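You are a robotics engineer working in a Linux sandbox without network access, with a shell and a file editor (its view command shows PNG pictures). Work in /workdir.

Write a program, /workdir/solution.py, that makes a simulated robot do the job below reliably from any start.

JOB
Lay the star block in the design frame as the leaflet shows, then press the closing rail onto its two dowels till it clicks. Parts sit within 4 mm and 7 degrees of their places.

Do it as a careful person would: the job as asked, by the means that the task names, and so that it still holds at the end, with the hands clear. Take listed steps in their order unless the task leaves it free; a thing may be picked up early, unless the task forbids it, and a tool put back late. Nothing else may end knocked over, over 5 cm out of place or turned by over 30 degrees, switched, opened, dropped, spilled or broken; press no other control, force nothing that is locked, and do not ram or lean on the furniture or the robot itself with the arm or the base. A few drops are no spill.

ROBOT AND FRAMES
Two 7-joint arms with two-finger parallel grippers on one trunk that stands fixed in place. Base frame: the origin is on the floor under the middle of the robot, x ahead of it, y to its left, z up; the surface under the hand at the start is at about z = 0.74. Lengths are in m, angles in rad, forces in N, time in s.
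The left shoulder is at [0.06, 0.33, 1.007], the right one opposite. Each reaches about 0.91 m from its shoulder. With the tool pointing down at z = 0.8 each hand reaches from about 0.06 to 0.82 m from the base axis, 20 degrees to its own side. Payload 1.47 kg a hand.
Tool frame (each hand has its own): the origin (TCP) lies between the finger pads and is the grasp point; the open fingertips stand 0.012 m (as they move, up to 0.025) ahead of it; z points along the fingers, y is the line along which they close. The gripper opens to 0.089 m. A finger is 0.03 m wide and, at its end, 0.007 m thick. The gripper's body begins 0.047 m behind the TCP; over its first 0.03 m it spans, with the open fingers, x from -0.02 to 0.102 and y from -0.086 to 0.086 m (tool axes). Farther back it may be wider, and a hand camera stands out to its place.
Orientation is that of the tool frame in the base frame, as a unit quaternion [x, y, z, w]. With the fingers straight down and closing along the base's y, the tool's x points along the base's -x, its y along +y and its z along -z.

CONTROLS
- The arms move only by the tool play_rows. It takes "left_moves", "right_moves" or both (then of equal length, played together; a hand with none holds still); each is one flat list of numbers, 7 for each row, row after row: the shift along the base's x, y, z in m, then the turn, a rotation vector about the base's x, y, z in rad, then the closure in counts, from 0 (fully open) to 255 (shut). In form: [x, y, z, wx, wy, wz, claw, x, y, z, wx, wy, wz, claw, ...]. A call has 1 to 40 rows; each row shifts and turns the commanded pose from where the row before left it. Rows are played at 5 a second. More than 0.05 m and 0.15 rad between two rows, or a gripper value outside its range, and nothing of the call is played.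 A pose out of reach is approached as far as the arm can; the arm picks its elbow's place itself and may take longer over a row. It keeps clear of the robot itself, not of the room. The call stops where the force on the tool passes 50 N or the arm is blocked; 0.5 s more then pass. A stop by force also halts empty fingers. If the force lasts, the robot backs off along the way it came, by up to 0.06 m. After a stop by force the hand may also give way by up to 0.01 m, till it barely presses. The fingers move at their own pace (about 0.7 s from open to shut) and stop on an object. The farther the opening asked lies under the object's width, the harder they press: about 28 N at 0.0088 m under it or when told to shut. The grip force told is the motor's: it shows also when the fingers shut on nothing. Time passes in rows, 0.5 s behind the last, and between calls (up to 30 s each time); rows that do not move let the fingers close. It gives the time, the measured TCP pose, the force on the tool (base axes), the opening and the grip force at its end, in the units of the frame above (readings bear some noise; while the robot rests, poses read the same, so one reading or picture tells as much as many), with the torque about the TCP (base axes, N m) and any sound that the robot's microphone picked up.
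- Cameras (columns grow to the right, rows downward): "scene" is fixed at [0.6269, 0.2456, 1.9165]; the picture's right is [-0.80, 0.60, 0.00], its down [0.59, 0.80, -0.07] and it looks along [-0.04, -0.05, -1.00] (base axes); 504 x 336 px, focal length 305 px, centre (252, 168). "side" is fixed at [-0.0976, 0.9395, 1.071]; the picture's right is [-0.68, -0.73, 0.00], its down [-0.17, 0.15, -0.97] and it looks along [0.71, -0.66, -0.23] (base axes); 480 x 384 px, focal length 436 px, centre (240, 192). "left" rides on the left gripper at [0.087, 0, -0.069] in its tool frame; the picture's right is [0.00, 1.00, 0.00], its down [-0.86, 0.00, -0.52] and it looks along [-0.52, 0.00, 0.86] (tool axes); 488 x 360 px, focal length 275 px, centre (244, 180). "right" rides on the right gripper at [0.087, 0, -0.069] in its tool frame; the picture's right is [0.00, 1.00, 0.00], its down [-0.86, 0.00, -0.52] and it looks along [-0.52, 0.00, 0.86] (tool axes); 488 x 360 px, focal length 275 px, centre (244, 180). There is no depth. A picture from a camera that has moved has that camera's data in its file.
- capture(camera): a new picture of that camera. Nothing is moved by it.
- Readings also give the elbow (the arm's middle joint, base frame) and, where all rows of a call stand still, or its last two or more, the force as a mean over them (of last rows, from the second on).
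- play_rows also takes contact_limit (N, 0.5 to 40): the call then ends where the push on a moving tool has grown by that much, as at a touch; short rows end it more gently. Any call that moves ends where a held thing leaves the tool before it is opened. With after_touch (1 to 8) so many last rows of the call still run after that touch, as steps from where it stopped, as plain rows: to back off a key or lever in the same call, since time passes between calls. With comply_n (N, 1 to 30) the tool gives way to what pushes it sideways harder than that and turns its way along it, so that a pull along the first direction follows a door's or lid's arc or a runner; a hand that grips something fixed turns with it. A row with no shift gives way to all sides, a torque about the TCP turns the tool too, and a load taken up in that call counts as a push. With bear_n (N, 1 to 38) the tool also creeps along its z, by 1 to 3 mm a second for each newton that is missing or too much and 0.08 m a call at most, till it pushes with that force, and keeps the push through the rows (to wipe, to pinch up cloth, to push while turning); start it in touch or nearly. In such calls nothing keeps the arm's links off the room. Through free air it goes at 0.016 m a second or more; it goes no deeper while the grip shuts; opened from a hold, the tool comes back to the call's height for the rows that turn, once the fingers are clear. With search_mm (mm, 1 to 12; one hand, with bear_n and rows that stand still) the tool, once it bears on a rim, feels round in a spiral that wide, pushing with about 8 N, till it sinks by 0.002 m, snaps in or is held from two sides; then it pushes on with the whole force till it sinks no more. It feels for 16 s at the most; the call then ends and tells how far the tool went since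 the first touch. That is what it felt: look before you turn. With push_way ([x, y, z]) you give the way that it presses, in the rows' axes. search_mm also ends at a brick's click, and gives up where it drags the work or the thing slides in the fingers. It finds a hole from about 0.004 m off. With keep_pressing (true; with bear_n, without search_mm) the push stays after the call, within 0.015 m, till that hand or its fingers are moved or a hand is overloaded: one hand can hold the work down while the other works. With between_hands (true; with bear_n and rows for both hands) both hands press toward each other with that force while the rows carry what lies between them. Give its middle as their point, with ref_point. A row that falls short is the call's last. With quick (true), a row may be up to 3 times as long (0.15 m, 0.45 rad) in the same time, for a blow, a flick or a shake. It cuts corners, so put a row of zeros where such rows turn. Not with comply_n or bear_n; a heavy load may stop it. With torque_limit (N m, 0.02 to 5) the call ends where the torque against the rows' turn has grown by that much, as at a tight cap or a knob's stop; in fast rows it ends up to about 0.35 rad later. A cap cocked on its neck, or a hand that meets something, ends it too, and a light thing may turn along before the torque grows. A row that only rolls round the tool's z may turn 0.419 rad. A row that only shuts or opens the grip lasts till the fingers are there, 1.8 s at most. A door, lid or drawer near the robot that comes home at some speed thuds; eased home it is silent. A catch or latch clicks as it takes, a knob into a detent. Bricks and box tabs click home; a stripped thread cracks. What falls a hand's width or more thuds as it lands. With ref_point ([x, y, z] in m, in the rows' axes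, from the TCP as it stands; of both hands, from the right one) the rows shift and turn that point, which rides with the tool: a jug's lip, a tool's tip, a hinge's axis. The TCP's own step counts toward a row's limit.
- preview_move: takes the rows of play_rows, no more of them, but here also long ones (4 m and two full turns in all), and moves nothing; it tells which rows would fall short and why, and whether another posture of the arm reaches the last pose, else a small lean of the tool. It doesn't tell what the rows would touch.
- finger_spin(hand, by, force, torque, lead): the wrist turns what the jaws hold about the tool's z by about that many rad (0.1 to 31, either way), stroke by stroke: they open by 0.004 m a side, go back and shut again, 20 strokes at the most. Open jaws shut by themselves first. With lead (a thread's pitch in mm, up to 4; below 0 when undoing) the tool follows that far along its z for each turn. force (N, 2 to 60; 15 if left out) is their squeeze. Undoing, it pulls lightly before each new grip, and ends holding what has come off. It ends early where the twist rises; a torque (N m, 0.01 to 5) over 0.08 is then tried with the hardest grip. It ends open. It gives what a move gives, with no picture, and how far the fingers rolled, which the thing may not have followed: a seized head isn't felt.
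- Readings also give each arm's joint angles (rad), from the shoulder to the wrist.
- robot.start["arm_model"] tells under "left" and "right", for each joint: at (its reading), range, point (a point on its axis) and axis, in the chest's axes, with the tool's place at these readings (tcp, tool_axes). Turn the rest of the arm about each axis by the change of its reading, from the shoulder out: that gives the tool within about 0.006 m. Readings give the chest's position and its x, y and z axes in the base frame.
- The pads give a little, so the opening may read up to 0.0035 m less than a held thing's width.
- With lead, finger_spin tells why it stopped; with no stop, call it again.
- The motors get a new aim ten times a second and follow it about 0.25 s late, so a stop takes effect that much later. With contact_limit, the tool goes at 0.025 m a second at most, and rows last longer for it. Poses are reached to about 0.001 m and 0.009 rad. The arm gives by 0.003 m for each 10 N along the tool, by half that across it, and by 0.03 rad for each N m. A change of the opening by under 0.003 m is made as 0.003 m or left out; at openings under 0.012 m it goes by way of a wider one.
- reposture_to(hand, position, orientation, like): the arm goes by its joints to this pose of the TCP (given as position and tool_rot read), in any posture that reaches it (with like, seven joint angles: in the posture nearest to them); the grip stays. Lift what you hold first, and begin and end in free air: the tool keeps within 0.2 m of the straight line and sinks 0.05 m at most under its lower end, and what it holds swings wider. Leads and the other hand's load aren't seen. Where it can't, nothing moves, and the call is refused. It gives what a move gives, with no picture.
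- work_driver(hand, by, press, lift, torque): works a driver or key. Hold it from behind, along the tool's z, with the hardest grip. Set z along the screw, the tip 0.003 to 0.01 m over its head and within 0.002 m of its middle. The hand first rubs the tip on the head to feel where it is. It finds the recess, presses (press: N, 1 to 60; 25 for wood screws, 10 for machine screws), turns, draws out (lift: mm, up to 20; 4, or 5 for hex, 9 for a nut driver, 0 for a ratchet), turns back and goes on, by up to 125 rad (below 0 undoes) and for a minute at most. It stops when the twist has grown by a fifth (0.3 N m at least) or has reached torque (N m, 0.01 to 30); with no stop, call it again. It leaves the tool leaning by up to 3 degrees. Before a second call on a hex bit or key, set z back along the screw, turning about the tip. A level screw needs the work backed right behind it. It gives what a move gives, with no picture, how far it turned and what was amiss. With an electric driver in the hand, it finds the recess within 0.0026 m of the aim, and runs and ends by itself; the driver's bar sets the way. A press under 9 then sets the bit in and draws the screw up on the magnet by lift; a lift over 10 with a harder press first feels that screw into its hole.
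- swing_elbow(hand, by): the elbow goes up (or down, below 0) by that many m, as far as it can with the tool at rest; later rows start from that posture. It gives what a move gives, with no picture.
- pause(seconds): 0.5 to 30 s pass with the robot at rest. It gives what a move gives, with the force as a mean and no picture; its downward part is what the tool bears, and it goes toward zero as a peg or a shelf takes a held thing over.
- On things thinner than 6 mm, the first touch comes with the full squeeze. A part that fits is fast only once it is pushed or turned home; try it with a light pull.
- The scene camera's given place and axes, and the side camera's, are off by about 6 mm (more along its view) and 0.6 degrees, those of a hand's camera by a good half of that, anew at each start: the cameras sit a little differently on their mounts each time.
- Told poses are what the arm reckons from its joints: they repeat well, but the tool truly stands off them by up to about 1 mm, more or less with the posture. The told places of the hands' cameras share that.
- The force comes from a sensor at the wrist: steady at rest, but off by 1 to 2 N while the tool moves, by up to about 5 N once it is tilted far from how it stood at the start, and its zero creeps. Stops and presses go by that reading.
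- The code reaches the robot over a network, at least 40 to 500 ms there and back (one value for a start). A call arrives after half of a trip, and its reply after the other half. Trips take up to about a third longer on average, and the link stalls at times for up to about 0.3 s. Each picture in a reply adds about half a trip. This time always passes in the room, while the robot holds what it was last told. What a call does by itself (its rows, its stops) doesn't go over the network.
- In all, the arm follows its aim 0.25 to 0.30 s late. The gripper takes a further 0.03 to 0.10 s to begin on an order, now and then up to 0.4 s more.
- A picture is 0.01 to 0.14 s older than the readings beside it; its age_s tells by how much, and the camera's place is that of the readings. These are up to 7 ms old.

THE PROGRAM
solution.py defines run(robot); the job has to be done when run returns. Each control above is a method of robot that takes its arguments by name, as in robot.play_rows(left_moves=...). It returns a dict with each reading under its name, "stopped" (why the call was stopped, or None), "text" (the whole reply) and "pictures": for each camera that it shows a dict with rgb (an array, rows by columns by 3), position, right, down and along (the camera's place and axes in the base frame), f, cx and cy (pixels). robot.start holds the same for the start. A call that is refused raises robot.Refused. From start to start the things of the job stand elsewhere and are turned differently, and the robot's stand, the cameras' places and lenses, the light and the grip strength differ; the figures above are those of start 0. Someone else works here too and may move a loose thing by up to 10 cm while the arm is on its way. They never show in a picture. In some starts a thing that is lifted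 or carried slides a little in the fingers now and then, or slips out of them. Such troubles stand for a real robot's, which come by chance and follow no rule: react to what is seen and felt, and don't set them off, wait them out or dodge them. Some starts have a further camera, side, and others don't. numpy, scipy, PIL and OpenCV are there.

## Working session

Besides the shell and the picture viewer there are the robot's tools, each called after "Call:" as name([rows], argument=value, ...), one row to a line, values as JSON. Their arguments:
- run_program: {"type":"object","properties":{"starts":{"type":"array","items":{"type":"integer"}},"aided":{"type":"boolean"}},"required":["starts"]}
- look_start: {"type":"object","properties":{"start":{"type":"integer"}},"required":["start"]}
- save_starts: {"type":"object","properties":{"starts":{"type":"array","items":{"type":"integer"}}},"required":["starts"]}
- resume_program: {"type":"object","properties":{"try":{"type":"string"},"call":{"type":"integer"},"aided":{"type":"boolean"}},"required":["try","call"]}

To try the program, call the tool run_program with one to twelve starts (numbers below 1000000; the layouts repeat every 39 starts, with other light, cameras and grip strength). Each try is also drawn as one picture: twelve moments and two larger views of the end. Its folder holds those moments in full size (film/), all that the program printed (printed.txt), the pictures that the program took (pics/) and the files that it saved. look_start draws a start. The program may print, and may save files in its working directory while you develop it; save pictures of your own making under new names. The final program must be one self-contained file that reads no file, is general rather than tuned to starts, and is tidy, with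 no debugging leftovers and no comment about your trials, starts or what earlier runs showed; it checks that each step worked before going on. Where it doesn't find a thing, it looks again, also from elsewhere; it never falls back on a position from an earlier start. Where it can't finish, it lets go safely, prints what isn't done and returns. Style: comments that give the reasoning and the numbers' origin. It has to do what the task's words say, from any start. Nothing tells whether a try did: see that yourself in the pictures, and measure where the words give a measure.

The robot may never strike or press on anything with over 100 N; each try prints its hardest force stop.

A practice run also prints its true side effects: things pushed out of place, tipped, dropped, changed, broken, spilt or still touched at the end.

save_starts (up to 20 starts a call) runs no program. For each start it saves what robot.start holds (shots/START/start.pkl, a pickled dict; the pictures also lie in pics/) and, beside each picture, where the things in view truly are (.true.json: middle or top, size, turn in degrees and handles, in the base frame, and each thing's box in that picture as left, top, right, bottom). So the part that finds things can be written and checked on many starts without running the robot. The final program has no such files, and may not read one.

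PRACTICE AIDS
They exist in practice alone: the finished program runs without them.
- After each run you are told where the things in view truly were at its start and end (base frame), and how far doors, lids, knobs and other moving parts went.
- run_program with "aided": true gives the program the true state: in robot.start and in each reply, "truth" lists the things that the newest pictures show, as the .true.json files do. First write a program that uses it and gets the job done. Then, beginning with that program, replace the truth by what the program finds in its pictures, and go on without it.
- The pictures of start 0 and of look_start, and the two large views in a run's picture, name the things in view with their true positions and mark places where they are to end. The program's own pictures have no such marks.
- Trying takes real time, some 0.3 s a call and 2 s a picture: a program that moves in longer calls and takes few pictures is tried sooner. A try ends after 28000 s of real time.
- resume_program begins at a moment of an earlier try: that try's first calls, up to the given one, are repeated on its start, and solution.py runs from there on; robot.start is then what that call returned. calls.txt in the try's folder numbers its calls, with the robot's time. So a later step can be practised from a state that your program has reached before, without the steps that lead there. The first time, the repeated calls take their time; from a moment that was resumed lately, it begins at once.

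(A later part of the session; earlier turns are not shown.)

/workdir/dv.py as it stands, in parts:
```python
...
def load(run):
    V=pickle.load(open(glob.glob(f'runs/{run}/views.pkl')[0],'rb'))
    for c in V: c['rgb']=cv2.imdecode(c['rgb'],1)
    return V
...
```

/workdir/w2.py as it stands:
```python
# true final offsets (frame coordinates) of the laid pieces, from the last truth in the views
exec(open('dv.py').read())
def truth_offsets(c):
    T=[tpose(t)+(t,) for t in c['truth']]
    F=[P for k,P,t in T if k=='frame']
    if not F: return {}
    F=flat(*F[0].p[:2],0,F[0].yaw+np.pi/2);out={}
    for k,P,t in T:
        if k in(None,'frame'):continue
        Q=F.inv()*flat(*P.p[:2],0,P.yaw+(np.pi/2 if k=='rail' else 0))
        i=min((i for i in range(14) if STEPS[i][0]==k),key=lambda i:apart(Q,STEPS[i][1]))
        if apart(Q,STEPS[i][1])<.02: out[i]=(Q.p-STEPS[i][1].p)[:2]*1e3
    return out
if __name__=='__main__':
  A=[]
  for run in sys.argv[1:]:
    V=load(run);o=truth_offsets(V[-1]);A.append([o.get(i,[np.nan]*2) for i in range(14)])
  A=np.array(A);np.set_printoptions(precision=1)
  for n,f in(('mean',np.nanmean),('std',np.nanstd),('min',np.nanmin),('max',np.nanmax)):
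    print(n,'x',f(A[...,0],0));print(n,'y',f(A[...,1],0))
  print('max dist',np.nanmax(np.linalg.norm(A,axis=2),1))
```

```bash
cd /workdir && ls; ls shots | tr '\n' ' '; ls shots/3 shots/3/pics; cat w3.py
```

```text
__pycache__
base.py
build.sh
cs.py
dv.py
e.py
e1.py
e2.py
e3.py
e4.py
ed.py
ev.py
g1.py
g2.py
kin.py
lf.py
lg.sh
m0.npy
mont.py
mounts.pkl
pics
rows.pkl
rs.py
runs
sb.sh
shots
solution.py
src
src_bak17
st.py
start0
t1.py
t2.py
t3.py
t4.py
t5.py
t6.py
t7.py
t8.py
t9.py
tests
u1.py
u10.py
u11.py
u12.py
u13.py
u14.py
u15.py
u2.py
u3.py
u4.py
u5.py
u6.py
u7.py
u8.py
u9.py
v
vis0.py
w1.py
w2.py
w3.py
w4.py
w5.py
w6.py
x1.py
x2.py
x3.pkl
x3.py
x4.py
x4a.pkl
x4b.pkl
x5.py
x6.py
x7.py
x8.py
x8a.txt
x8b.txt
x9.py
x9a.pkl
x9b.pkl
0 1 10 11 12 13 14 15 16 17 18 19 2 20 21 22 23 24 25 26 27 28 29 3 30 31 32 33 34 35 36 37 38 4 5 6 7 8 9 shots/3:
pics
start.pkl

shots/3/pics:
000_left.json
000_left.png
000_left.true.json
000_right.json
000_right.png
000_right.true.json
000_scene.json
000_scene.png
000_scene.true.json
000_side.json
000_side.png
000_side.true.json
src=open('w2.py').read().split("if __name__")[0];exec(src)
import re
for run in sys.argv[1:]:
    V=load(run);o=truth_offsets(V[-1])
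    first={};pre={};post={};rail=False
    for l in open(f'runs/{run}/log.txt'):
        if 'PICK rail' in l: rail=True
        m=re.search(r'CHECK (\d+) True \[([^\]]*)\] y(\S+)',l)
        if m:
            i=int(m[1]);v=(STEPS[i][1].R@np.array(m[2].split(),float))[:2];first.setdefault(i,v);(post if rail else pre)[i]=v
    f=lambda D,ids,k:np.mean([D[i][k] for i in ids if i in D])
    print(run[4:].ljust(8),'true x far/mid/near %4.1f %4.1f %4.1f'%tuple(f(o,ids,0) for ids in(range(4),range(4,9),range(9,13))),'| near',' '.join('%4.1f'%o[i][0] for i in range(9,13)),'| err first/pre/post x',' '.join('%4.1f'%(f(D,range(13),0)-f(o,range(13),0)) for D in(first,pre,post)),'y',' '.join('%4.1f'%(f(D,range(13),1)-f(o,range(13),1)) for D in(first,pre,post)),'rail x %.1f'%o[13][0])
```

```bash
cd /workdir && cat > y1.py <<'EOF'
import json,cv2,numpy as np,glob
tiles=[]
for s in range(39):
    for cam in ('side','scene'):
        try: T=json.load(open(f'shots/{s}/pics/000_{cam}.true.json'))
        except FileNotFoundError: continue
        T=T if isinstance(T,list) else T.get('things',T)
        L=[t for t in T if 'leaflet' in t['name']]
        if cam=='scene' and L:
            im=cv2.imread(f'shots/{s}/pics/000_{cam}.png');l,t,r,b=[int(x) for x in L[0]['box']]
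            c=im[max(t-3,0):b+3,max(l-3,0):r+3]
            tiles.append(cv2.resize(c,(200,200),interpolation=cv2.INTER_CUBIC))
print(len(tiles)); print([t for t in T][:2])
while len(tiles)%8: tiles.append(np.zeros((200,200,3),np.uint8))
cv2.imwrite('v/a.png',np.vstack([np.hstack(tiles[i:i+8]) for i in range(0,len(tiles),8)]))
EOF
python3 y1.py
```

```text
1
[{'name': 'design frame', 'centre': [0.658, 0.127, 0.755], 'size': [0.232, 0.232, 0.031], 'yaw': -82.0, 'tilt': 0, 'foot_top_z': [0.74, 0.771], 'box': [214, 140, 321, 245]}, {'name': 'yellow square patch', 'centre': [0.65, 0.439, 0.759], 'size': [0.062, 0.062, 0.023], 'yaw': -95.0, 'tilt': 0, 'foot_top_z': [0.748, 0.771], 'box': [375, 170, 400, 196]}]
```

```bash
cd /workdir && cat > y1.py <<'EOF'
import json,cv2,numpy as np,glob,pickle
tiles=[]
for f in sorted(glob.glob('runs/01[567]_*/views.pkl')):
    V=pickle.load(open(f,'rb'))
    im=cv2.imdecode(V[2]['rgb'],1)[...,::-1]
    im2=cv2.imdecode(V[4]['rgb'],1)[...,::-1]
    tiles.append(cv2.resize(im[:200],(366,150)))
print(len(tiles))
while len(tiles)%5: tiles.append(np.zeros_like(tiles[0]))
cv2.imwrite('v/a.png',np.vstack([np.hstack(tiles[i:i+5]) for i in range(0,len(tiles),5)]))
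names=set()
for s in range(39):
    T=json.load(open(f'shots/{s}/pics/000_scene.true.json'))
    T=T if isinstance(T,list) else T.get('things',T)
    names|={t['name'] for t in T}
print(names)
EOF
python3 y1.py
```

```text
30
{'leaflet', 'white triangle patch', 'red triangle patch', 'blue square patch', 'closing rail', 'doll quilt', 'design frame', 'yellow square patch', 'star block square parts board', 'star block triangle parts board'}
```

View /workdir/v/a.png

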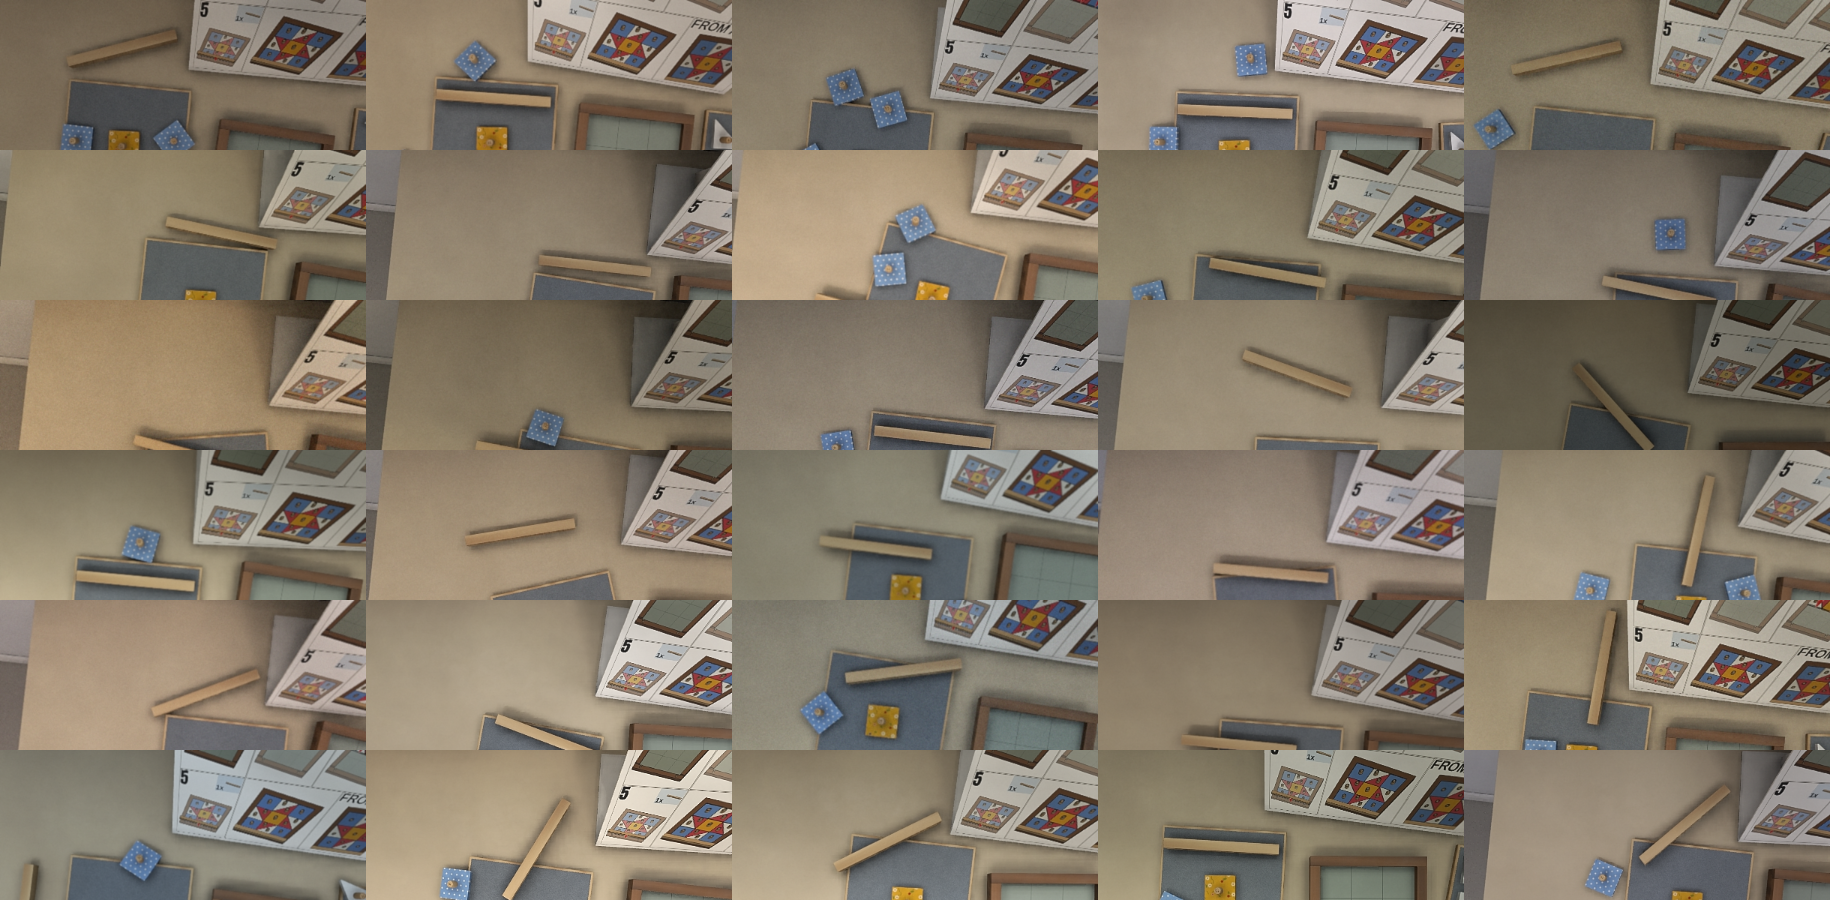

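Call:
run_program(starts=[73,74,75,76,77,78,79,83,86,90,92,94], aided=true)

```text
start 73: the program ran to its end; ended at 519 s after 306 calls; force stops 0; side effects: none; picture: runs/025_start73/film.png
truly, at the start (base frame, m): design frame middle [0.607, 0.215, 0.755], turned -84.0 degrees; yellow square patch middle [0.627, 0.529, 0.759], turned -86.0 degrees; blue square patch middle [0.462, 0.551, 0.756], turned -122.0 degrees; red triangle patch middle [0.556, 0.01, 0.759], turned -85.0 degrees; white triangle patch middle [0.561, -0.073, 0.759], turned -90.0 degrees; blue square patch middle [0.549, 0.458, 0.759], turned -5.0 degrees; red triangle patch middle [0.644, -0.071, 0.759], turned 6.0 degrees; white triangle patch middle [0.417, -0.204, 0.752], turned -143.0 degrees; blue square patch middle [0.512, 0.689, 0.756], turned 149.0 degrees; red triangle patch middle [0.648, -0.151, 0.759], turned -89.0 degrees; white triangle patch middle [0.642, 0.015, 0.759], turned -179.0 degrees; blue square patch middle [0.454, 0.425, 0.751], turned -100.0 degrees; red triangle patch middle [0.855, -0.033, 0.752], turned 99.0 degrees; white triangle patch middle [0.722, 0.019, 0.759], turned -84.0 degrees; closing rail middle [0.731, 0.657, 0.756], turned 152.0 degrees; star block triangle parts board middle [0.645, -0.07, 0.744], turned -87.0 degrees
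truly, at the end (base frame, m): design frame middle [0.607, 0.215, 0.755], turned -84.0 degrees; yellow square patch middle [0.608, 0.215, 0.771], turned -84.0 degrees; blue square patch middle [0.678, 0.157, 0.77], turned -174.0 degrees; red triangle patch middle [0.602, 0.277, 0.771], turned 96.0 degrees; white triangle patch middle [0.6, 0.28, 0.771], turned -84.0 degrees; blue square patch middle [0.539, 0.272, 0.771], turned 6.0 degrees; red triangle patch middle [0.669, 0.221, 0.771], turned 6.0 degrees; white triangle patch middle [0.617, 0.15, 0.771], turned 96.0 degrees; blue square patch middle [0.664, 0.285, 0.77], turned 96.0 degrees; red triangle patch middle [0.613, 0.153, 0.771], turned -83.0 degrees; white triangle patch middle [0.671, 0.223, 0.771], turned -174.0 degrees; blue square patch middle [0.553, 0.144, 0.77], turned -174.0 degrees; red triangle patch middle [0.546, 0.209, 0.771], turned -174.0 degrees; white triangle patch middle [0.544, 0.206, 0.771], turned 6.0 degrees; closing rail middle [0.502, 0.204, 0.767], turned 96.0 degrees; star block square parts board middle [0.627, 0.529, 0.744], turned -89.0 degrees
Done: the star block is laid and the rail has clicked home.
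t 518.5 views 104

start 74: the program ran to its end; ended at 556 s after 306 calls; force stops 0; side effects: none; picture: runs/025_start74/film.png
truly, at the start (base frame, m): design frame middle [0.593, 0.162, 0.755], turned -87.0 degrees; yellow square patch middle [0.59, 0.468, 0.759], turned -89.0 degrees; blue square patch middle [0.486, 0.426, 0.759], turned -93.0 degrees; red triangle patch middle [0.398, -0.014, 0.752], turned -49.0 degrees; white triangle patch middle [0.4, -0.132, 0.752], turned 94.0 degrees; blue square patch middle [0.35, 0.552, 0.751], turned -66.0 degrees; red triangle patch middle [0.585, -0.116, 0.759], turned 3.0 degrees; white triangle patch middle [0.504, -0.199, 0.759], turned 92.0 degrees; blue square patch middle [0.557, 0.634, 0.756], turned 49.0 degrees; red triangle patch middle [0.585, -0.196, 0.759], turned -92.0 degrees; white triangle patch middle [0.587, -0.03, 0.759], turned 178.0 degrees; blue square patch middle [0.634, 0.355, 0.759], turned -72.0 degrees; red triangle patch middle [0.777, -0.121, 0.752], turned 21.0 degrees; white triangle patch middle [0.668, -0.03, 0.759], turned -87.0 degrees; closing rail middle [0.766, 0.486, 0.754], turned -25.0 degrees; star block triangle parts board middle [0.586, -0.115, 0.744], turned -90.0 degrees
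truly, at the end (base frame, m): design frame middle [0.593, 0.162, 0.755], turned -87.0 degrees; yellow square patch middle [0.594, 0.162, 0.771], turned -87.0 degrees; blue square patch middle [0.528, 0.222, 0.771], turned -87.0 degrees; red triangle patch middle [0.655, 0.164, 0.771], turned 3.0 degrees; white triangle patch middle [0.657, 0.167, 0.771], turned -177.0 degrees; blue square patch middle [0.534, 0.095, 0.77], turned -87.0 degrees; red triangle patch middle [0.591, 0.225, 0.771], turned 93.0 degrees; white triangle patch middle [0.598, 0.098, 0.771], turned 93.0 degrees; blue square patch middle [0.659, 0.101, 0.77], turned 3.0 degrees; red triangle patch middle [0.595, 0.099, 0.771], turned -87.0 degrees; white triangle patch middle [0.589, 0.228, 0.771], turned -87.0 degrees; blue square patch middle [0.652, 0.229, 0.77], turned -87.0 degrees; red triangle patch middle [0.531, 0.16, 0.771], turned -177.0 degrees; white triangle patch middle [0.529, 0.157, 0.771], turned 3.0 degrees; closing rail middle [0.487, 0.156, 0.767], turned -87.0 degrees; star block square parts board middle [0.59, 0.468, 0.744], turned -92.0 degrees
Done: the star block is laid and the rail has clicked home.
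t 555.8 views 103

start 75: the program ran to its end; ended at 689 s after 324 calls; force stops 0; side effects: none; picture: runs/025_start75/film.png
truly, at the start (base frame, m): design frame middle [0.605, 0.113, 0.755], turned -84.0 degrees; yellow square patch middle [0.586, 0.405, 0.759], turned -87.0 degrees; blue square patch middle [0.362, 0.306, 0.751], turned -19.0 degrees; red triangle patch middle [0.374, -0.044, 0.752], turned -73.0 degrees; white triangle patch middle [0.31, -0.147, 0.752], turned 115.0 degrees; blue square patch middle [0.371, 0.172, 0.751], turned 28.0 degrees; red triangle patch middle [0.607, -0.183, 0.759], turned 0.0 degrees; white triangle patch middle [0.523, -0.262, 0.759], turned 89.0 degrees; blue square patch middle [0.408, 0.394, 0.751], turned 93.0 degrees; red triangle patch middle [0.718, -0.296, 0.759], turned -17.0 degrees; white triangle patch middle [0.614, -0.097, 0.759], turned 175.0 degrees; blue square patch middle [0.601, 0.307, 0.759], turned -102.0 degrees; red triangle patch middle [0.735, -0.21, 0.761], turned 162.0 degrees; white triangle patch middle [0.694, -0.101, 0.759], turned -90.0 degrees; closing rail middle [0.745, 0.418, 0.748], turned -98.0 degrees; doll quilt middle [0.591, -0.432, 0.759], its own corners [[0.567, -0.474, 0.741], [0.502, -0.421, 0.741], [0.723, -0.432, 0.741], [0.675, -0.547, 0.741]], 26% lying open
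truly, at the end (base frame, m): design frame middle [0.605, 0.113, 0.755], turned -84.0 degrees; yellow square patch middle [0.606, 0.113, 0.77], turned -84.0 degrees; blue square patch middle [0.536, 0.17, 0.771], turned 6.0 degrees; red triangle patch middle [0.668, 0.117, 0.771], turned 6.0 degrees; white triangle patch middle [0.67, 0.119, 0.771], turned -174.0 degrees; blue square patch middle [0.675, 0.056, 0.77], turned 6.0 degrees; red triangle patch middle [0.602, 0.174, 0.771], turned 96.0 degrees; white triangle patch middle [0.613, 0.049, 0.771], turned 96.0 degrees; blue square patch middle [0.548, 0.043, 0.77], turned 95.0 degrees; red triangle patch middle [0.61, 0.05, 0.771], turned -85.0 degrees; white triangle patch middle [0.599, 0.175, 0.771], turned -85.0 degrees; blue square patch middle [0.663, 0.181, 0.77], turned -84.0 degrees; red triangle patch middle [0.545, 0.108, 0.771], turned -174.0 degrees; white triangle patch middle [0.543, 0.105, 0.771], turned 6.0 degrees; closing rail middle [0.499, 0.103, 0.767], turned 96.0 degrees; doll quilt middle [0.591, -0.432, 0.759], its own corners [[0.567, -0.474, 0.741], [0.502, -0.421, 0.741], [0.723, -0.432, 0.741], [0.675, -0.547, 0.741]], 26% lying open
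Looking again: stopped in row 4 (right hand): the held thing left the tool; the commanded pose is now the measured one.
Done: the star block is laid and the rail has clicked home.
t 689.2 views 106

start 76: the program ran to its end; ended at 501 s after 302 calls; force stops 0; side effects: none; picture: runs/025_start76/film.png
truly, at the start (base frame, m): design frame middle [0.603, 0.059, 0.755], turned -90.0 degrees; yellow square patch middle [0.597, 0.354, 0.759], turned -86.0 degrees; blue square patch middle [0.64, 0.551, 0.751], turned 17.0 degrees; red triangle patch middle [0.38, -0.019, 0.752], turned 125.0 degrees; white triangle patch middle [0.432, -0.224, 0.752], turned 5.0 degrees; blue square patch middle [0.406, 0.127, 0.751], turned 43.0 degrees; red triangle patch middle [0.616, -0.217, 0.759], turned 3.0 degrees; white triangle patch middle [0.536, -0.3, 0.759], turned 92.0 degrees; blue square patch middle [0.505, 0.247, 0.759], turned 74.0 degrees; red triangle patch middle [0.616, -0.298, 0.759], turned -92.0 degrees; white triangle patch middle [0.619, -0.132, 0.759], turned 178.0 degrees; blue square patch middle [0.648, 0.239, 0.759], turned -18.0 degrees; red triangle patch middle [0.746, -0.296, 0.759], turned -112.0 degrees; white triangle patch middle [0.699, -0.132, 0.759], turned -87.0 degrees; closing rail middle [0.403, 0.325, 0.753], turned 5.0 degrees; star block square parts board middle [0.597, 0.354, 0.744], turned -89.0 degrees
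truly, at the end (base frame, m): design frame middle [0.603, 0.06, 0.755], turned -90.0 degrees; yellow square patch middle [0.603, 0.059, 0.77], turned -90.0 degrees; blue square patch middle [0.541, -0.004, 0.771], turned -90.0 degrees; red triangle patch middle [0.605, 0.122, 0.771], turned 91.0 degrees; white triangle patch middle [0.602, 0.125, 0.771], turned -90.0 degrees; blue square patch middle [0.666, 0.124, 0.77], turned 0.0 degrees; red triangle patch middle [0.665, 0.059, 0.771], turned 0.0 degrees; white triangle patch middle [0.604, -0.006, 0.771], turned 90.0 degrees; blue square patch middle [0.667, -0.005, 0.771], turned 91.0 degrees; red triangle patch middle [0.602, -0.004, 0.771], turned -91.0 degrees; white triangle patch middle [0.667, 0.061, 0.771], turned -180.0 degrees; blue square patch middle [0.54, 0.124, 0.771], turned 1.0 degrees; red triangle patch middle [0.542, 0.06, 0.771], turned -179.0 degrees; white triangle patch middle [0.54, 0.057, 0.771], turned 0.0 degrees; closing rail middle [0.497, 0.059, 0.767], turned -90.0 degrees; doll quilt middle [0.591, -0.482, 0.759], its own corners [[0.567, -0.524, 0.741], [0.502, -0.471, 0.741], [0.723, -0.482, 0.741], [0.675, -0.597, 0.741]], 26% lying open
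Looking again: the blue part has moved.
Done: the star block is laid and the rail has clicked home.
t 500.8 views 105

start 77: the program ran to its end; ended at 1183 s after 686 calls; force stops 1, the hardest at 50 N; side effects: none; picture: runs/025_start77/film.png
truly, at the start (base frame, m): design frame middle [0.658, 0.127, 0.755], turned -82.0 degrees; yellow square patch middle [0.65, 0.439, 0.759], turned -95.0 degrees; blue square patch middle [0.405, 0.52, 0.751], turned -158.0 degrees; red triangle patch middle [0.595, -0.087, 0.759], turned -95.0 degrees; white triangle patch middle [0.585, -0.169, 0.759], turned -100.0 degrees; blue square patch middle [0.535, 0.403, 0.759], turned 37.0 degrees; red triangle patch middle [0.667, -0.182, 0.759], turned -4.0 degrees; white triangle patch middle [0.522, -0.3, 0.758], turned 145.0 degrees; blue square patch middle [0.724, 0.511, 0.759], turned -103.0 degrees; red triangle patch middle [0.657, -0.261, 0.759], turned -99.0 degrees; white triangle patch middle [0.68, -0.097, 0.759], turned 171.0 degrees; blue square patch middle [0.639, 0.356, 0.759], turned -100.0 degrees; red triangle patch middle [0.815, -0.297, 0.751], turned -59.0 degrees; white triangle patch middle [0.759, -0.107, 0.759], turned -94.0 degrees; closing rail middle [0.826, 0.429, 0.754], turned -13.0 degrees; star block triangle parts board middle [0.668, -0.18, 0.744], turned -97.0 degrees
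truly, at the end (base frame, m): design frame middle [0.658, 0.127, 0.755], turned -82.0 degrees; yellow square patch middle [0.659, 0.127, 0.77], turned -82.0 degrees; blue square patch middle [0.586, 0.181, 0.77], turned -171.0 degrees; red triangle patch middle [0.721, 0.135, 0.771], turned 9.0 degrees; white triangle patch middle [0.649, 0.192, 0.771], turned -82.0 degrees; blue square patch middle [0.713, 0.199, 0.77], turned 8.0 degrees; red triangle patch middle [0.667, 0.064, 0.771], turned -83.0 degrees; white triangle patch middle [0.67, 0.062, 0.771], turned 98.0 degrees; blue square patch middle [0.73, 0.072, 0.77], turned -172.0 degrees; red triangle patch middle [0.598, 0.12, 0.771], turned -172.0 degrees; white triangle patch middle [0.722, 0.138, 0.771], turned -171.0 degrees; blue square patch middle [0.606, 0.054, 0.771], turned -82.0 degrees; red triangle patch middle [0.651, 0.189, 0.771], turned 98.0 degrees; white triangle patch middle [0.596, 0.116, 0.771], turned 7.0 degrees; closing rail middle [0.553, 0.112, 0.767], turned -82.0 degrees
Looking again: the rail part has moved.
Looking again: the rail part does not go into its place.
Looking again: stopped in row 18 (left hand): the force on the tool passed its limit at 50 N (the readings are from after the stop); the commanded pose is now the measured one.
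Looking again: the red part does not go into its place.
Looking again: the red part does not go into its place.
Looking again: the red part does not go into its place.
Done: the star block is laid and the rail has clicked home.
t 1183.4 views 228

start 78: the program ran to its end; ended at 553 s after 323 calls; force stops 0; side effects: none; picture: runs/025_start78/film.png
truly, at the start (base frame, m): design frame middle [0.597, 0.21, 0.755], turned -92.0 degrees; yellow square patch middle [0.639, 0.514, 0.759], turned -86.0 degrees; blue square patch middle [0.453, 0.424, 0.751], turned -15.0 degrees; red triangle patch middle [0.428, 0.02, 0.752], turned 134.0 degrees; white triangle patch middle [0.558, -0.087, 0.759], turned -94.0 degrees; blue square patch middle [0.639, 0.612, 0.759], turned 90.0 degrees; red triangle patch middle [0.641, -0.091, 0.759], turned 2.0 degrees; white triangle patch middle [0.484, -0.231, 0.751], turned 126.0 degrees; blue square patch middle [0.347, 0.485, 0.751], turned 122.0 degrees; red triangle patch middle [0.64, -0.171, 0.759], turned -93.0 degrees; white triangle patch middle [0.645, -0.005, 0.759], turned 177.0 degrees; blue square patch middle [0.661, 0.412, 0.759], turned 43.0 degrees; red triangle patch middle [0.77, -0.17, 0.76], turned -153.0 degrees; white triangle patch middle [0.746, -0.018, 0.759], turned 139.0 degrees; closing rail middle [0.84, 0.54, 0.748], turned 111.0 degrees; star block triangle parts board middle [0.642, -0.09, 0.744], turned -91.0 degrees
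truly, at the end (base frame, m): design frame middle [0.597, 0.21, 0.755], turned -92.0 degrees; yellow square patch middle [0.599, 0.21, 0.771], turned -92.0 degrees; blue square patch middle [0.538, 0.276, 0.771], turned -2.0 degrees; red triangle patch middle [0.601, 0.272, 0.771], turned 88.0 degrees; white triangle patch middle [0.599, 0.275, 0.771], turned -92.0 degrees; blue square patch middle [0.663, 0.271, 0.77], turned 88.0 degrees; red triangle patch middle [0.66, 0.206, 0.771], turned -2.0 degrees; white triangle patch middle [0.662, 0.209, 0.771], turned 178.0 degrees; blue square patch middle [0.532, 0.148, 0.771], turned -2.0 degrees; red triangle patch middle [0.594, 0.147, 0.771], turned -91.0 degrees; white triangle patch middle [0.597, 0.145, 0.771], turned 88.0 degrees; blue square patch middle [0.659, 0.144, 0.771], turned -2.0 degrees; red triangle patch middle [0.537, 0.214, 0.771], turned 178.0 degrees; white triangle patch middle [0.534, 0.212, 0.771], turned -2.0 degrees; closing rail middle [0.491, 0.214, 0.767], turned -92.0 degrees; star block square parts board middle [0.639, 0.514, 0.744], turned -89.0 degrees
Done: the star block is laid and the rail has clicked home.
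t 552.6 views 104

start 79: the program ran to its end; ended at 524 s after 288 calls; force stops 0; side effects: none; picture: runs/025_start79/film.png
truly, at the start (base frame, m): design frame middle [0.572, 0.166, 0.755], turned -91.0 degrees; yellow square patch middle [0.586, 0.463, 0.759], turned -88.0 degrees; blue square patch middle [0.338, 0.187, 0.751], turned 124.0 degrees; red triangle patch middle [0.373, 0.069, 0.752], turned 171.0 degrees; white triangle patch middle [0.503, -0.111, 0.759], turned -93.0 degrees; blue square patch middle [0.539, 0.361, 0.759], turned -171.0 degrees; red triangle patch middle [0.586, -0.114, 0.759], turned 3.0 degrees; white triangle patch middle [0.298, -0.103, 0.752], turned -123.0 degrees; blue square patch middle [0.613, 0.644, 0.751], turned 101.0 degrees; red triangle patch middle [0.644, -0.23, 0.759], turned -14.0 degrees; white triangle patch middle [0.589, -0.028, 0.759], turned 178.0 degrees; blue square patch middle [0.708, 0.352, 0.759], turned 77.0 degrees; red triangle patch middle [0.782, -0.096, 0.752], turned -106.0 degrees; white triangle patch middle [0.669, -0.028, 0.759], turned -87.0 degrees; closing rail middle [0.74, 0.496, 0.754], turned -133.0 degrees; star block triangle parts board middle [0.587, -0.113, 0.744], turned -90.0 degrees
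truly, at the end (base frame, m): design frame middle [0.572, 0.166, 0.755], turned -91.0 degrees; yellow square patch middle [0.574, 0.165, 0.771], turned -91.0 degrees; blue square patch middle [0.509, 0.102, 0.771], turned 89.0 degrees; red triangle patch middle [0.575, 0.229, 0.771], turned 88.0 degrees; white triangle patch middle [0.572, 0.231, 0.771], turned -91.0 degrees; blue square patch middle [0.637, 0.229, 0.77], turned 178.0 degrees; red triangle patch middle [0.635, 0.164, 0.771], turned -1.0 degrees; white triangle patch middle [0.573, 0.101, 0.771], turned 89.0 degrees; blue square patch middle [0.511, 0.231, 0.771], turned 89.0 degrees; red triangle patch middle [0.57, 0.103, 0.771], turned -91.0 degrees; white triangle patch middle [0.637, 0.166, 0.771], turned 179.0 degrees; blue square patch middle [0.634, 0.1, 0.77], turned 89.0 degrees; red triangle patch middle [0.511, 0.168, 0.771], turned 179.0 degrees; white triangle patch middle [0.508, 0.164, 0.771], turned -1.0 degrees; closing rail middle [0.466, 0.167, 0.767], turned 89.0 degrees; star block square parts board middle [0.586, 0.463, 0.744], turned -91.0 degrees
Done: the star block is laid and the rail has clicked home.
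t 524.3 views 99

start 83: the program ran to its end; ended at 2375 s after 782 calls; force stops 0; side effects: none; picture: runs/025_start83/film.png
truly, at the start (base frame, m): design frame middle [0.626, 0.055, 0.755], turned -93.0 degrees; yellow square patch middle [0.636, 0.355, 0.759], turned -87.0 degrees; blue square patch middle [0.521, 0.439, 0.759], turned 137.0 degrees; red triangle patch middle [0.562, -0.14, 0.759], turned -86.0 degrees; white triangle patch middle [0.565, -0.223, 0.759], turned -91.0 degrees; blue square patch middle [0.458, 0.238, 0.751], turned 152.0 degrees; red triangle patch middle [0.648, -0.223, 0.759], turned 5.0 degrees; white triangle patch middle [0.53, -0.324, 0.759], turned -129.0 degrees; blue square patch middle [0.544, 0.542, 0.751], turned -71.0 degrees; red triangle patch middle [0.431, -0.1, 0.752], turned -89.0 degrees; white triangle patch middle [0.648, -0.137, 0.759], turned 180.0 degrees; blue square patch middle [0.562, 0.243, 0.759], turned -29.0 degrees; red triangle patch middle [0.744, -0.269, 0.759], turned 74.0 degrees; white triangle patch middle [0.728, -0.135, 0.759], turned -85.0 degrees; closing rail middle [0.791, 0.328, 0.748], turned 84.0 degrees; star block triangle parts board middle [0.649, -0.221, 0.744], turned -88.0 degrees
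truly, at the end (base frame, m): design frame middle [0.626, 0.055, 0.755], turned -93.0 degrees; yellow square patch middle [0.626, 0.055, 0.771], turned -93.0 degrees; blue square patch middle [0.693, 0.115, 0.771], turned 87.0 degrees; red triangle patch middle [0.623, -0.008, 0.771], turned -94.0 degrees; white triangle patch middle [0.628, 0.119, 0.771], turned -93.0 degrees; blue square patch middle [0.567, 0.123, 0.77], turned 177.0 degrees; red triangle patch middle [0.565, 0.059, 0.771], turned 177.0 degrees; white triangle patch middle [0.624, -0.01, 0.771], turned 86.0 degrees; blue square patch middle [0.686, -0.013, 0.771], turned -93.0 degrees; red triangle patch middle [0.688, 0.049, 0.771], turned -3.0 degrees; white triangle patch middle [0.69, 0.052, 0.771], turned 177.0 degrees; blue square patch middle [0.561, -0.006, 0.77], turned -94.0 degrees; red triangle patch middle [0.631, 0.117, 0.771], turned 87.0 degrees; white triangle patch middle [0.562, 0.055, 0.771], turned -4.0 degrees; closing rail middle [0.411, 0.048, 0.748], turned -93.0 degrees; doll quilt middle [0.641, -0.482, 0.759], its own corners [[0.617, -0.524, 0.741], [0.552, -0.471, 0.741], [0.773, -0.482, 0.741], [0.725, -0.597, 0.741]], 26% lying open
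Looking again: no rail part is to be seen within reach.
Looking again: no rail part is to be seen within reach.
Looking again: no rail part is to be seen within reach.
Looking again: no rail part is to be seen within reach.
Looking again: no rail part is to be seen within reach.
Looking again: no rail part is to be seen within reach.
Looking again: no rail part is to be seen within reach.
Looking again: no rail part is to be seen within reach.
Looking again: no rail part is to be seen within reach.
Looking again: no rail part is to be seen within reach.
Looking again: no rail part is to be seen within reach.
Looking again: no rail part is to be seen within reach.
Looking again: no rail part is to be seen within reach.
Looking again: no rail part is to be seen within reach.
Looking again: no rail part is to be seen within reach.
Looking again: no rail part is to be seen within reach.
Looking again: no rail part is to be seen within reach.
Looking again: no rail part is to be seen within reach.
Looking again: no rail part is to be seen within reach.
Looking again: no rail part is to be seen within reach.
Looking again: no rail part is to be seen within reach.
Looking again: no rail part is to be seen within reach.
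Looking again: no rail part is to be seen within reach.
Looking again: no rail part is to be seen within reach.
Looking again: no rail part is to be seen within reach.
Looking again: no rail part is to be seen within reach.
Looking again: no rail part is to be seen within reach.
Looking again: no rail part is to be seen within reach.
Looking again: no rail part is to be seen within reach.
Looking again: no rail part is to be seen within reach.
Not done: rail part (step 14 of 14) not laid; rail not clicked home.
t 2375.2 views 290

start 86: the program ran to its end; ended at 505 s after 307 calls; force stops 0; side effects: none; picture: runs/025_start86/film.png
truly, at the start (base frame, m): design frame middle [0.576, 0.121, 0.755], turned -92.0 degrees; yellow square patch middle [0.586, 0.405, 0.759], turned -87.0 degrees; blue square patch middle [0.503, 0.488, 0.759], turned -93.0 degrees; red triangle patch middle [0.355, 0.021, 0.752], turned -53.0 degrees; white triangle patch middle [0.521, -0.073, 0.759], turned 10.0 degrees; blue square patch middle [0.588, 0.309, 0.759], turned -18.0 degrees; red triangle patch middle [0.599, -0.182, 0.759], turned 2.0 degrees; white triangle patch middle [0.39, -0.361, 0.752], turned -106.0 degrees; blue square patch middle [0.586, 0.525, 0.759], turned -180.0 degrees; red triangle patch middle [0.697, -0.307, 0.759], turned -138.0 degrees; white triangle patch middle [0.603, -0.096, 0.759], turned 177.0 degrees; blue square patch middle [0.369, 0.385, 0.751], turned 142.0 degrees; red triangle patch middle [0.685, -0.183, 0.759], turned 87.0 degrees; white triangle patch middle [0.683, -0.097, 0.759], turned -88.0 degrees; closing rail middle [0.723, 0.432, 0.754], turned -82.0 degrees; star block triangle parts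 board middle [0.6, -0.18, 0.744], turned -91.0 degrees
truly, at the end (base frame, m): design frame middle [0.576, 0.121, 0.755], turned -92.0 degrees; yellow square patch middle [0.577, 0.121, 0.771], turned -92.0 degrees; blue square patch middle [0.516, 0.187, 0.771], turned -92.0 degrees; red triangle patch middle [0.639, 0.117, 0.771], turned -2.0 degrees; white triangle patch middle [0.575, 0.055, 0.771], turned 88.0 degrees; blue square patch middle [0.642, 0.183, 0.77], turned -2.0 degrees; red triangle patch middle [0.573, 0.057, 0.771], turned -92.0 degrees; white triangle patch middle [0.512, 0.121, 0.771], turned -1.0 degrees; blue square patch middle [0.637, 0.055, 0.771], turned 178.0 degrees; red triangle patch middle [0.515, 0.124, 0.771], turned 178.0 degrees; white triangle patch middle [0.641, 0.12, 0.771], turned 178.0 degrees; blue square patch middle [0.512, 0.059, 0.771], turned 88.0 degrees; red triangle patch middle [0.58, 0.183, 0.771], turned 88.0 degrees; white triangle patch middle [0.578, 0.186, 0.771], turned -93.0 degrees; closing rail middle [0.47, 0.125, 0.767], turned -92.0 degrees; doll quilt middle [0.591, -0.432, 0.759], its own corners [[0.567, -0.474, 0.741], [0.502, -0.421, 0.741], [0.723, -0.432, 0.741], [0.675, -0.547, 0.741]], 26% lying open
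Looking again: the white part has moved.
Done: the star block is laid and the rail has clicked home.
t 504.8 views 105

start 90: the program ran to its end; ended at 1253 s after 655 calls; force stops 0; side effects: none; picture: runs/025_start90/film.png
truly, at the start (base frame, m): design frame middle [0.652, 0.058, 0.755], turned -87.0 degrees; yellow square patch middle [0.652, 0.346, 0.759], turned -87.0 degrees; blue square patch middle [0.395, 0.435, 0.751], turned -37.0 degrees; red triangle patch middle [0.563, -0.153, 0.759], turned -82.0 degrees; white triangle patch middle [0.453, -0.058, 0.752], turned -144.0 degrees; blue square patch middle [0.452, 0.135, 0.751], turned -57.0 degrees; red triangle patch middle [0.655, -0.23, 0.759], turned 9.0 degrees; white triangle patch middle [0.383, -0.348, 0.752], turned 148.0 degrees; blue square patch middle [0.517, 0.423, 0.759], turned -93.0 degrees; red triangle patch middle [0.663, -0.31, 0.759], turned -86.0 degrees; white triangle patch middle [0.648, -0.144, 0.759], turned -176.0 degrees; blue square patch middle [0.652, 0.263, 0.759], turned -92.0 degrees; red triangle patch middle [0.906, -0.221, 0.752], turned 141.0 degrees; white triangle patch middle [0.358, -0.185, 0.752], turned 83.0 degrees; closing rail middle [0.713, 0.436, 0.756], turned -164.0 degrees; star block square parts board middle [0.652, 0.346, 0.744], turned -90.0 degrees
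truly, at the end (base frame, m): design frame middle [0.643, 0.055, 0.755], turned -88.0 degrees; yellow square patch middle [0.357, 0.149, 0.752], turned 2.0 degrees; blue square patch middle [0.409, -0.052, 0.752], turned 2.0 degrees; red triangle patch middle [0.469, -0.189, 0.752], turned 3.0 degrees; white triangle patch middle [0.322, -0.14, 0.752], turned 1.0 degrees; blue square patch middle [0.408, 0.051, 0.752], turned -88.0 degrees; red triangle patch middle [0.47, 0.213, 0.752], turned 3.0 degrees; white triangle patch middle [0.58, 0.051, 0.771], turned 3.0 degrees; blue square patch middle [0.309, -0.001, 0.752], turned -87.0 degrees; red triangle patch middle [0.369, 0.262, 0.752], turned 2.0 degrees; white triangle patch middle [0.32, 0.362, 0.752], turned 3.0 degrees; blue square patch middle [0.704, 0.122, 0.77], turned -88.0 degrees; red triangle patch middle [0.473, 0.312, 0.752], turned 1.0 degrees; white triangle patch middle [0.709, 0.061, 0.771], turned -178.0 degrees; closing rail middle [0.537, 0.05, 0.768], turned 92.0 degrees; doll quilt middle [0.641, -0.482, 0.759], its own corners [[0.617, -0.524, 0.741], [0.552, -0.471, 0.741], [0.773, -0.482, 0.741], [0.725, -0.597, 0.741]], 26% lying open
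Looking again: the rail part does not lie in its place.
Looking again: the blue part does not go into its place.
Looking again: the blue part does not go into its place.
Looking again: the blue part does not go into its place.
Looking again: the right hand fell short of its aim.
Looking again: the right hand fell short of its aim.
Looking again: the right hand fell short of its aim.
Looking again: the right hand fell short of its aim.
Looking again: the right hand fell short of its aim.
Looking again: the right hand fell short of its aim.
Looking again: the right hand fell short of its aim.
Looking again: the right hand fell short of its aim.
Looking again: the right hand fell short of its aim.
Looking again: the right hand fell short of its aim.
Looking again: the right hand fell short of its aim.
Looking again: the right hand fell short of its aim.
Looking again: the right hand fell short of its aim.
Looking again: the right hand fell short of its aim.
Looking again: the right hand fell short of its aim.
Looking again: the right hand fell short of its aim.
Looking again: the right hand fell short of its aim.
Looking again: the right hand fell short of its aim.
Looking again: the right hand fell short of its aim.
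Looking again: the right hand fell short of its aim.
Looking again: the right hand fell short of its aim.
Looking again: the right hand fell short of its aim.
Looking again: the right hand fell short of its aim.
Looking again: the right hand fell short of its aim.
Looking again: the right hand fell short of its aim.
Looking again: the right hand fell short of its aim.
Not done: blue part (step 2 of 14) not laid; white part (step 3 of 14) not laid; red part (step 4 of 14) not laid; red part (step 5 of 14) not laid; white part (step 6 of 14) not laid; white part (step 7 of 14) not laid; red part (step 8 of 14) not laid; yellow part (step 9 of 14) not laid; blue part (step 10 of 14) not laid; blue part (step 11 of 14) not laid; red part (step 12 of 14) not laid; white part (step 13 of 14) not laid; rail part (step 14 of 14) not laid; rail not clicked home.
t 1252.6 views 179

start 92: the program ran to its end; ended at 530 s after 310 calls; force stops 0; side effects: none; picture: runs/025_start92/film.png
truly, at the start (base frame, m): design frame middle [0.645, 0.065, 0.755], turned -91.0 degrees; yellow square patch middle [0.646, 0.367, 0.759], turned -80.0 degrees; blue square patch middle [0.472, 0.356, 0.751], turned 177.0 degrees; red triangle patch middle [0.487, -0.125, 0.759], turned -122.0 degrees; white triangle patch middle [0.545, -0.221, 0.759], turned -95.0 degrees; blue square patch middle [0.441, 0.234, 0.751], turned 124.0 degrees; red triangle patch middle [0.628, -0.226, 0.759], turned 1.0 degrees; white triangle patch middle [0.609, -0.359, 0.759], turned 12.0 degrees; blue square patch middle [0.62, 0.483, 0.759], turned 27.0 degrees; red triangle patch middle [0.709, -0.355, 0.759], turned -120.0 degrees; white triangle patch middle [0.633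, -0.141, 0.759], turned 176.0 degrees; blue square patch middle [0.668, 0.275, 0.759], turned -68.0 degrees; red triangle patch middle [0.832, -0.212, 0.752], turned 31.0 degrees; white triangle patch middle [0.468, -0.309, 0.758], turned -142.0 degrees; closing rail middle [0.735, 0.378, 0.756], turned -83.0 degrees; star block triangle parts board middle [0.629, -0.225, 0.744], turned -92.0 degrees
truly, at the end (base frame, m): design frame middle [0.644, 0.066, 0.755], turned -92.0 degrees; yellow square patch middle [0.645, 0.065, 0.77], turned -92.0 degrees; blue square patch middle [0.58, 0.003, 0.771], turned 178.0 degrees; red triangle patch middle [0.707, 0.061, 0.771], turned -2.0 degrees; white triangle patch middle [0.581, 0.066, 0.771], turned -2.0 degrees; blue square patch middle [0.706, -0.001, 0.771], turned 88.0 degrees; red triangle patch middle [0.584, 0.068, 0.771], turned 179.0 degrees; white triangle patch middle [0.645, 0.0, 0.771], turned 88.0 degrees; blue square patch middle [0.71, 0.127, 0.77], turned -2.0 degrees; red triangle patch middle [0.641, 0.003, 0.771], turned -92.0 degrees; white triangle patch middle [0.71, 0.065, 0.771], turned 178.0 degrees; blue square patch middle [0.584, 0.132, 0.771], turned -92.0 degrees; red triangle patch middle [0.648, 0.128, 0.771], turned 88.0 degrees; white triangle patch middle [0.646, 0.131, 0.771], turned -92.0 degrees; closing rail middle [0.539, 0.069, 0.767], turned 88.0 degrees; doll quilt middle [0.641, -0.48, 0.758], its own corners [[0.616, -0.523, 0.741], [0.552, -0.471, 0.741], [0.773, -0.482, 0.741], [0.725, -0.597, 0.741]], 26% lying open
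Done: the star block is laid and the rail has clicked home.
t 530.4 views 101

start 94: the program ran to its end; ended at 544 s after 313 calls; force stops 0; side effects: none; picture: runs/025_start94/film.png
truly, at the start (base frame, m): design frame middle [0.632, 0.218, 0.755], turned -90.0 degrees; yellow square patch middle [0.648, 0.506, 0.759], turned -85.0 degrees; blue square patch middle [0.562, 0.448, 0.759], turned -83.0 degrees; red triangle patch middle [0.379, 0.183, 0.752], turned 149.0 degrees; white triangle patch middle [0.538, 0.055, 0.759], turned 86.0 degrees; blue square patch middle [0.812, 0.56, 0.756], turned -37.0 degrees; red triangle patch middle [0.635, -0.066, 0.759], turned 3.0 degrees; white triangle patch middle [0.656, -0.204, 0.757], turned 68.0 degrees; blue square patch middle [0.427, 0.596, 0.751], turned 102.0 degrees; red triangle patch middle [0.412, -0.196, 0.752], turned 159.0 degrees; white triangle patch middle [0.637, 0.02, 0.759], turned 178.0 degrees; blue square patch middle [0.567, 0.687, 0.751], turned 140.0 degrees; red triangle patch middle [0.855, -0.071, 0.752], turned -96.0 degrees; white triangle patch middle [0.718, 0.02, 0.759], turned -87.0 degrees; closing rail middle [0.737, 0.51, 0.756], turned -88.0 degrees; star block triangle parts board middle [0.636, -0.065, 0.744], turned -90.0 degrees
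truly, at the end (base frame, m): design frame middle [0.632, 0.218, 0.755], turned -90.0 degrees; yellow square patch middle [0.632, 0.219, 0.771], turned -90.0 degrees; blue square patch middle [0.695, 0.283, 0.77], turned -90.0 degrees; red triangle patch middle [0.634, 0.28, 0.771], turned 91.0 degrees; white triangle patch middle [0.697, 0.219, 0.771], turned -180.0 degrees; blue square patch middle [0.569, 0.155, 0.771], turned -90.0 degrees; red triangle patch middle [0.694, 0.217, 0.771], turned 0.0 degrees; white triangle patch middle [0.634, 0.153, 0.771], turned 90.0 degrees; blue square patch middle [0.57, 0.282, 0.771], turned 91.0 degrees; red triangle patch middle [0.631, 0.156, 0.771], turned -90.0 degrees; white triangle patch middle [0.632, 0.284, 0.771], turned -90.0 degrees; blue square patch middle [0.695, 0.154, 0.77], turned 90.0 degrees; red triangle patch middle [0.571, 0.22, 0.771], turned -180.0 degrees; white triangle patch middle [0.569, 0.216, 0.771], turned 0.0 degrees; closing rail middle [0.526, 0.218, 0.767], turned -90.0 degrees; star block square parts board middle [0.648, 0.506, 0.744], turned -88.0 degrees
Done: the star block is laid and the rail has clicked home.
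t 544.4 views 105
```

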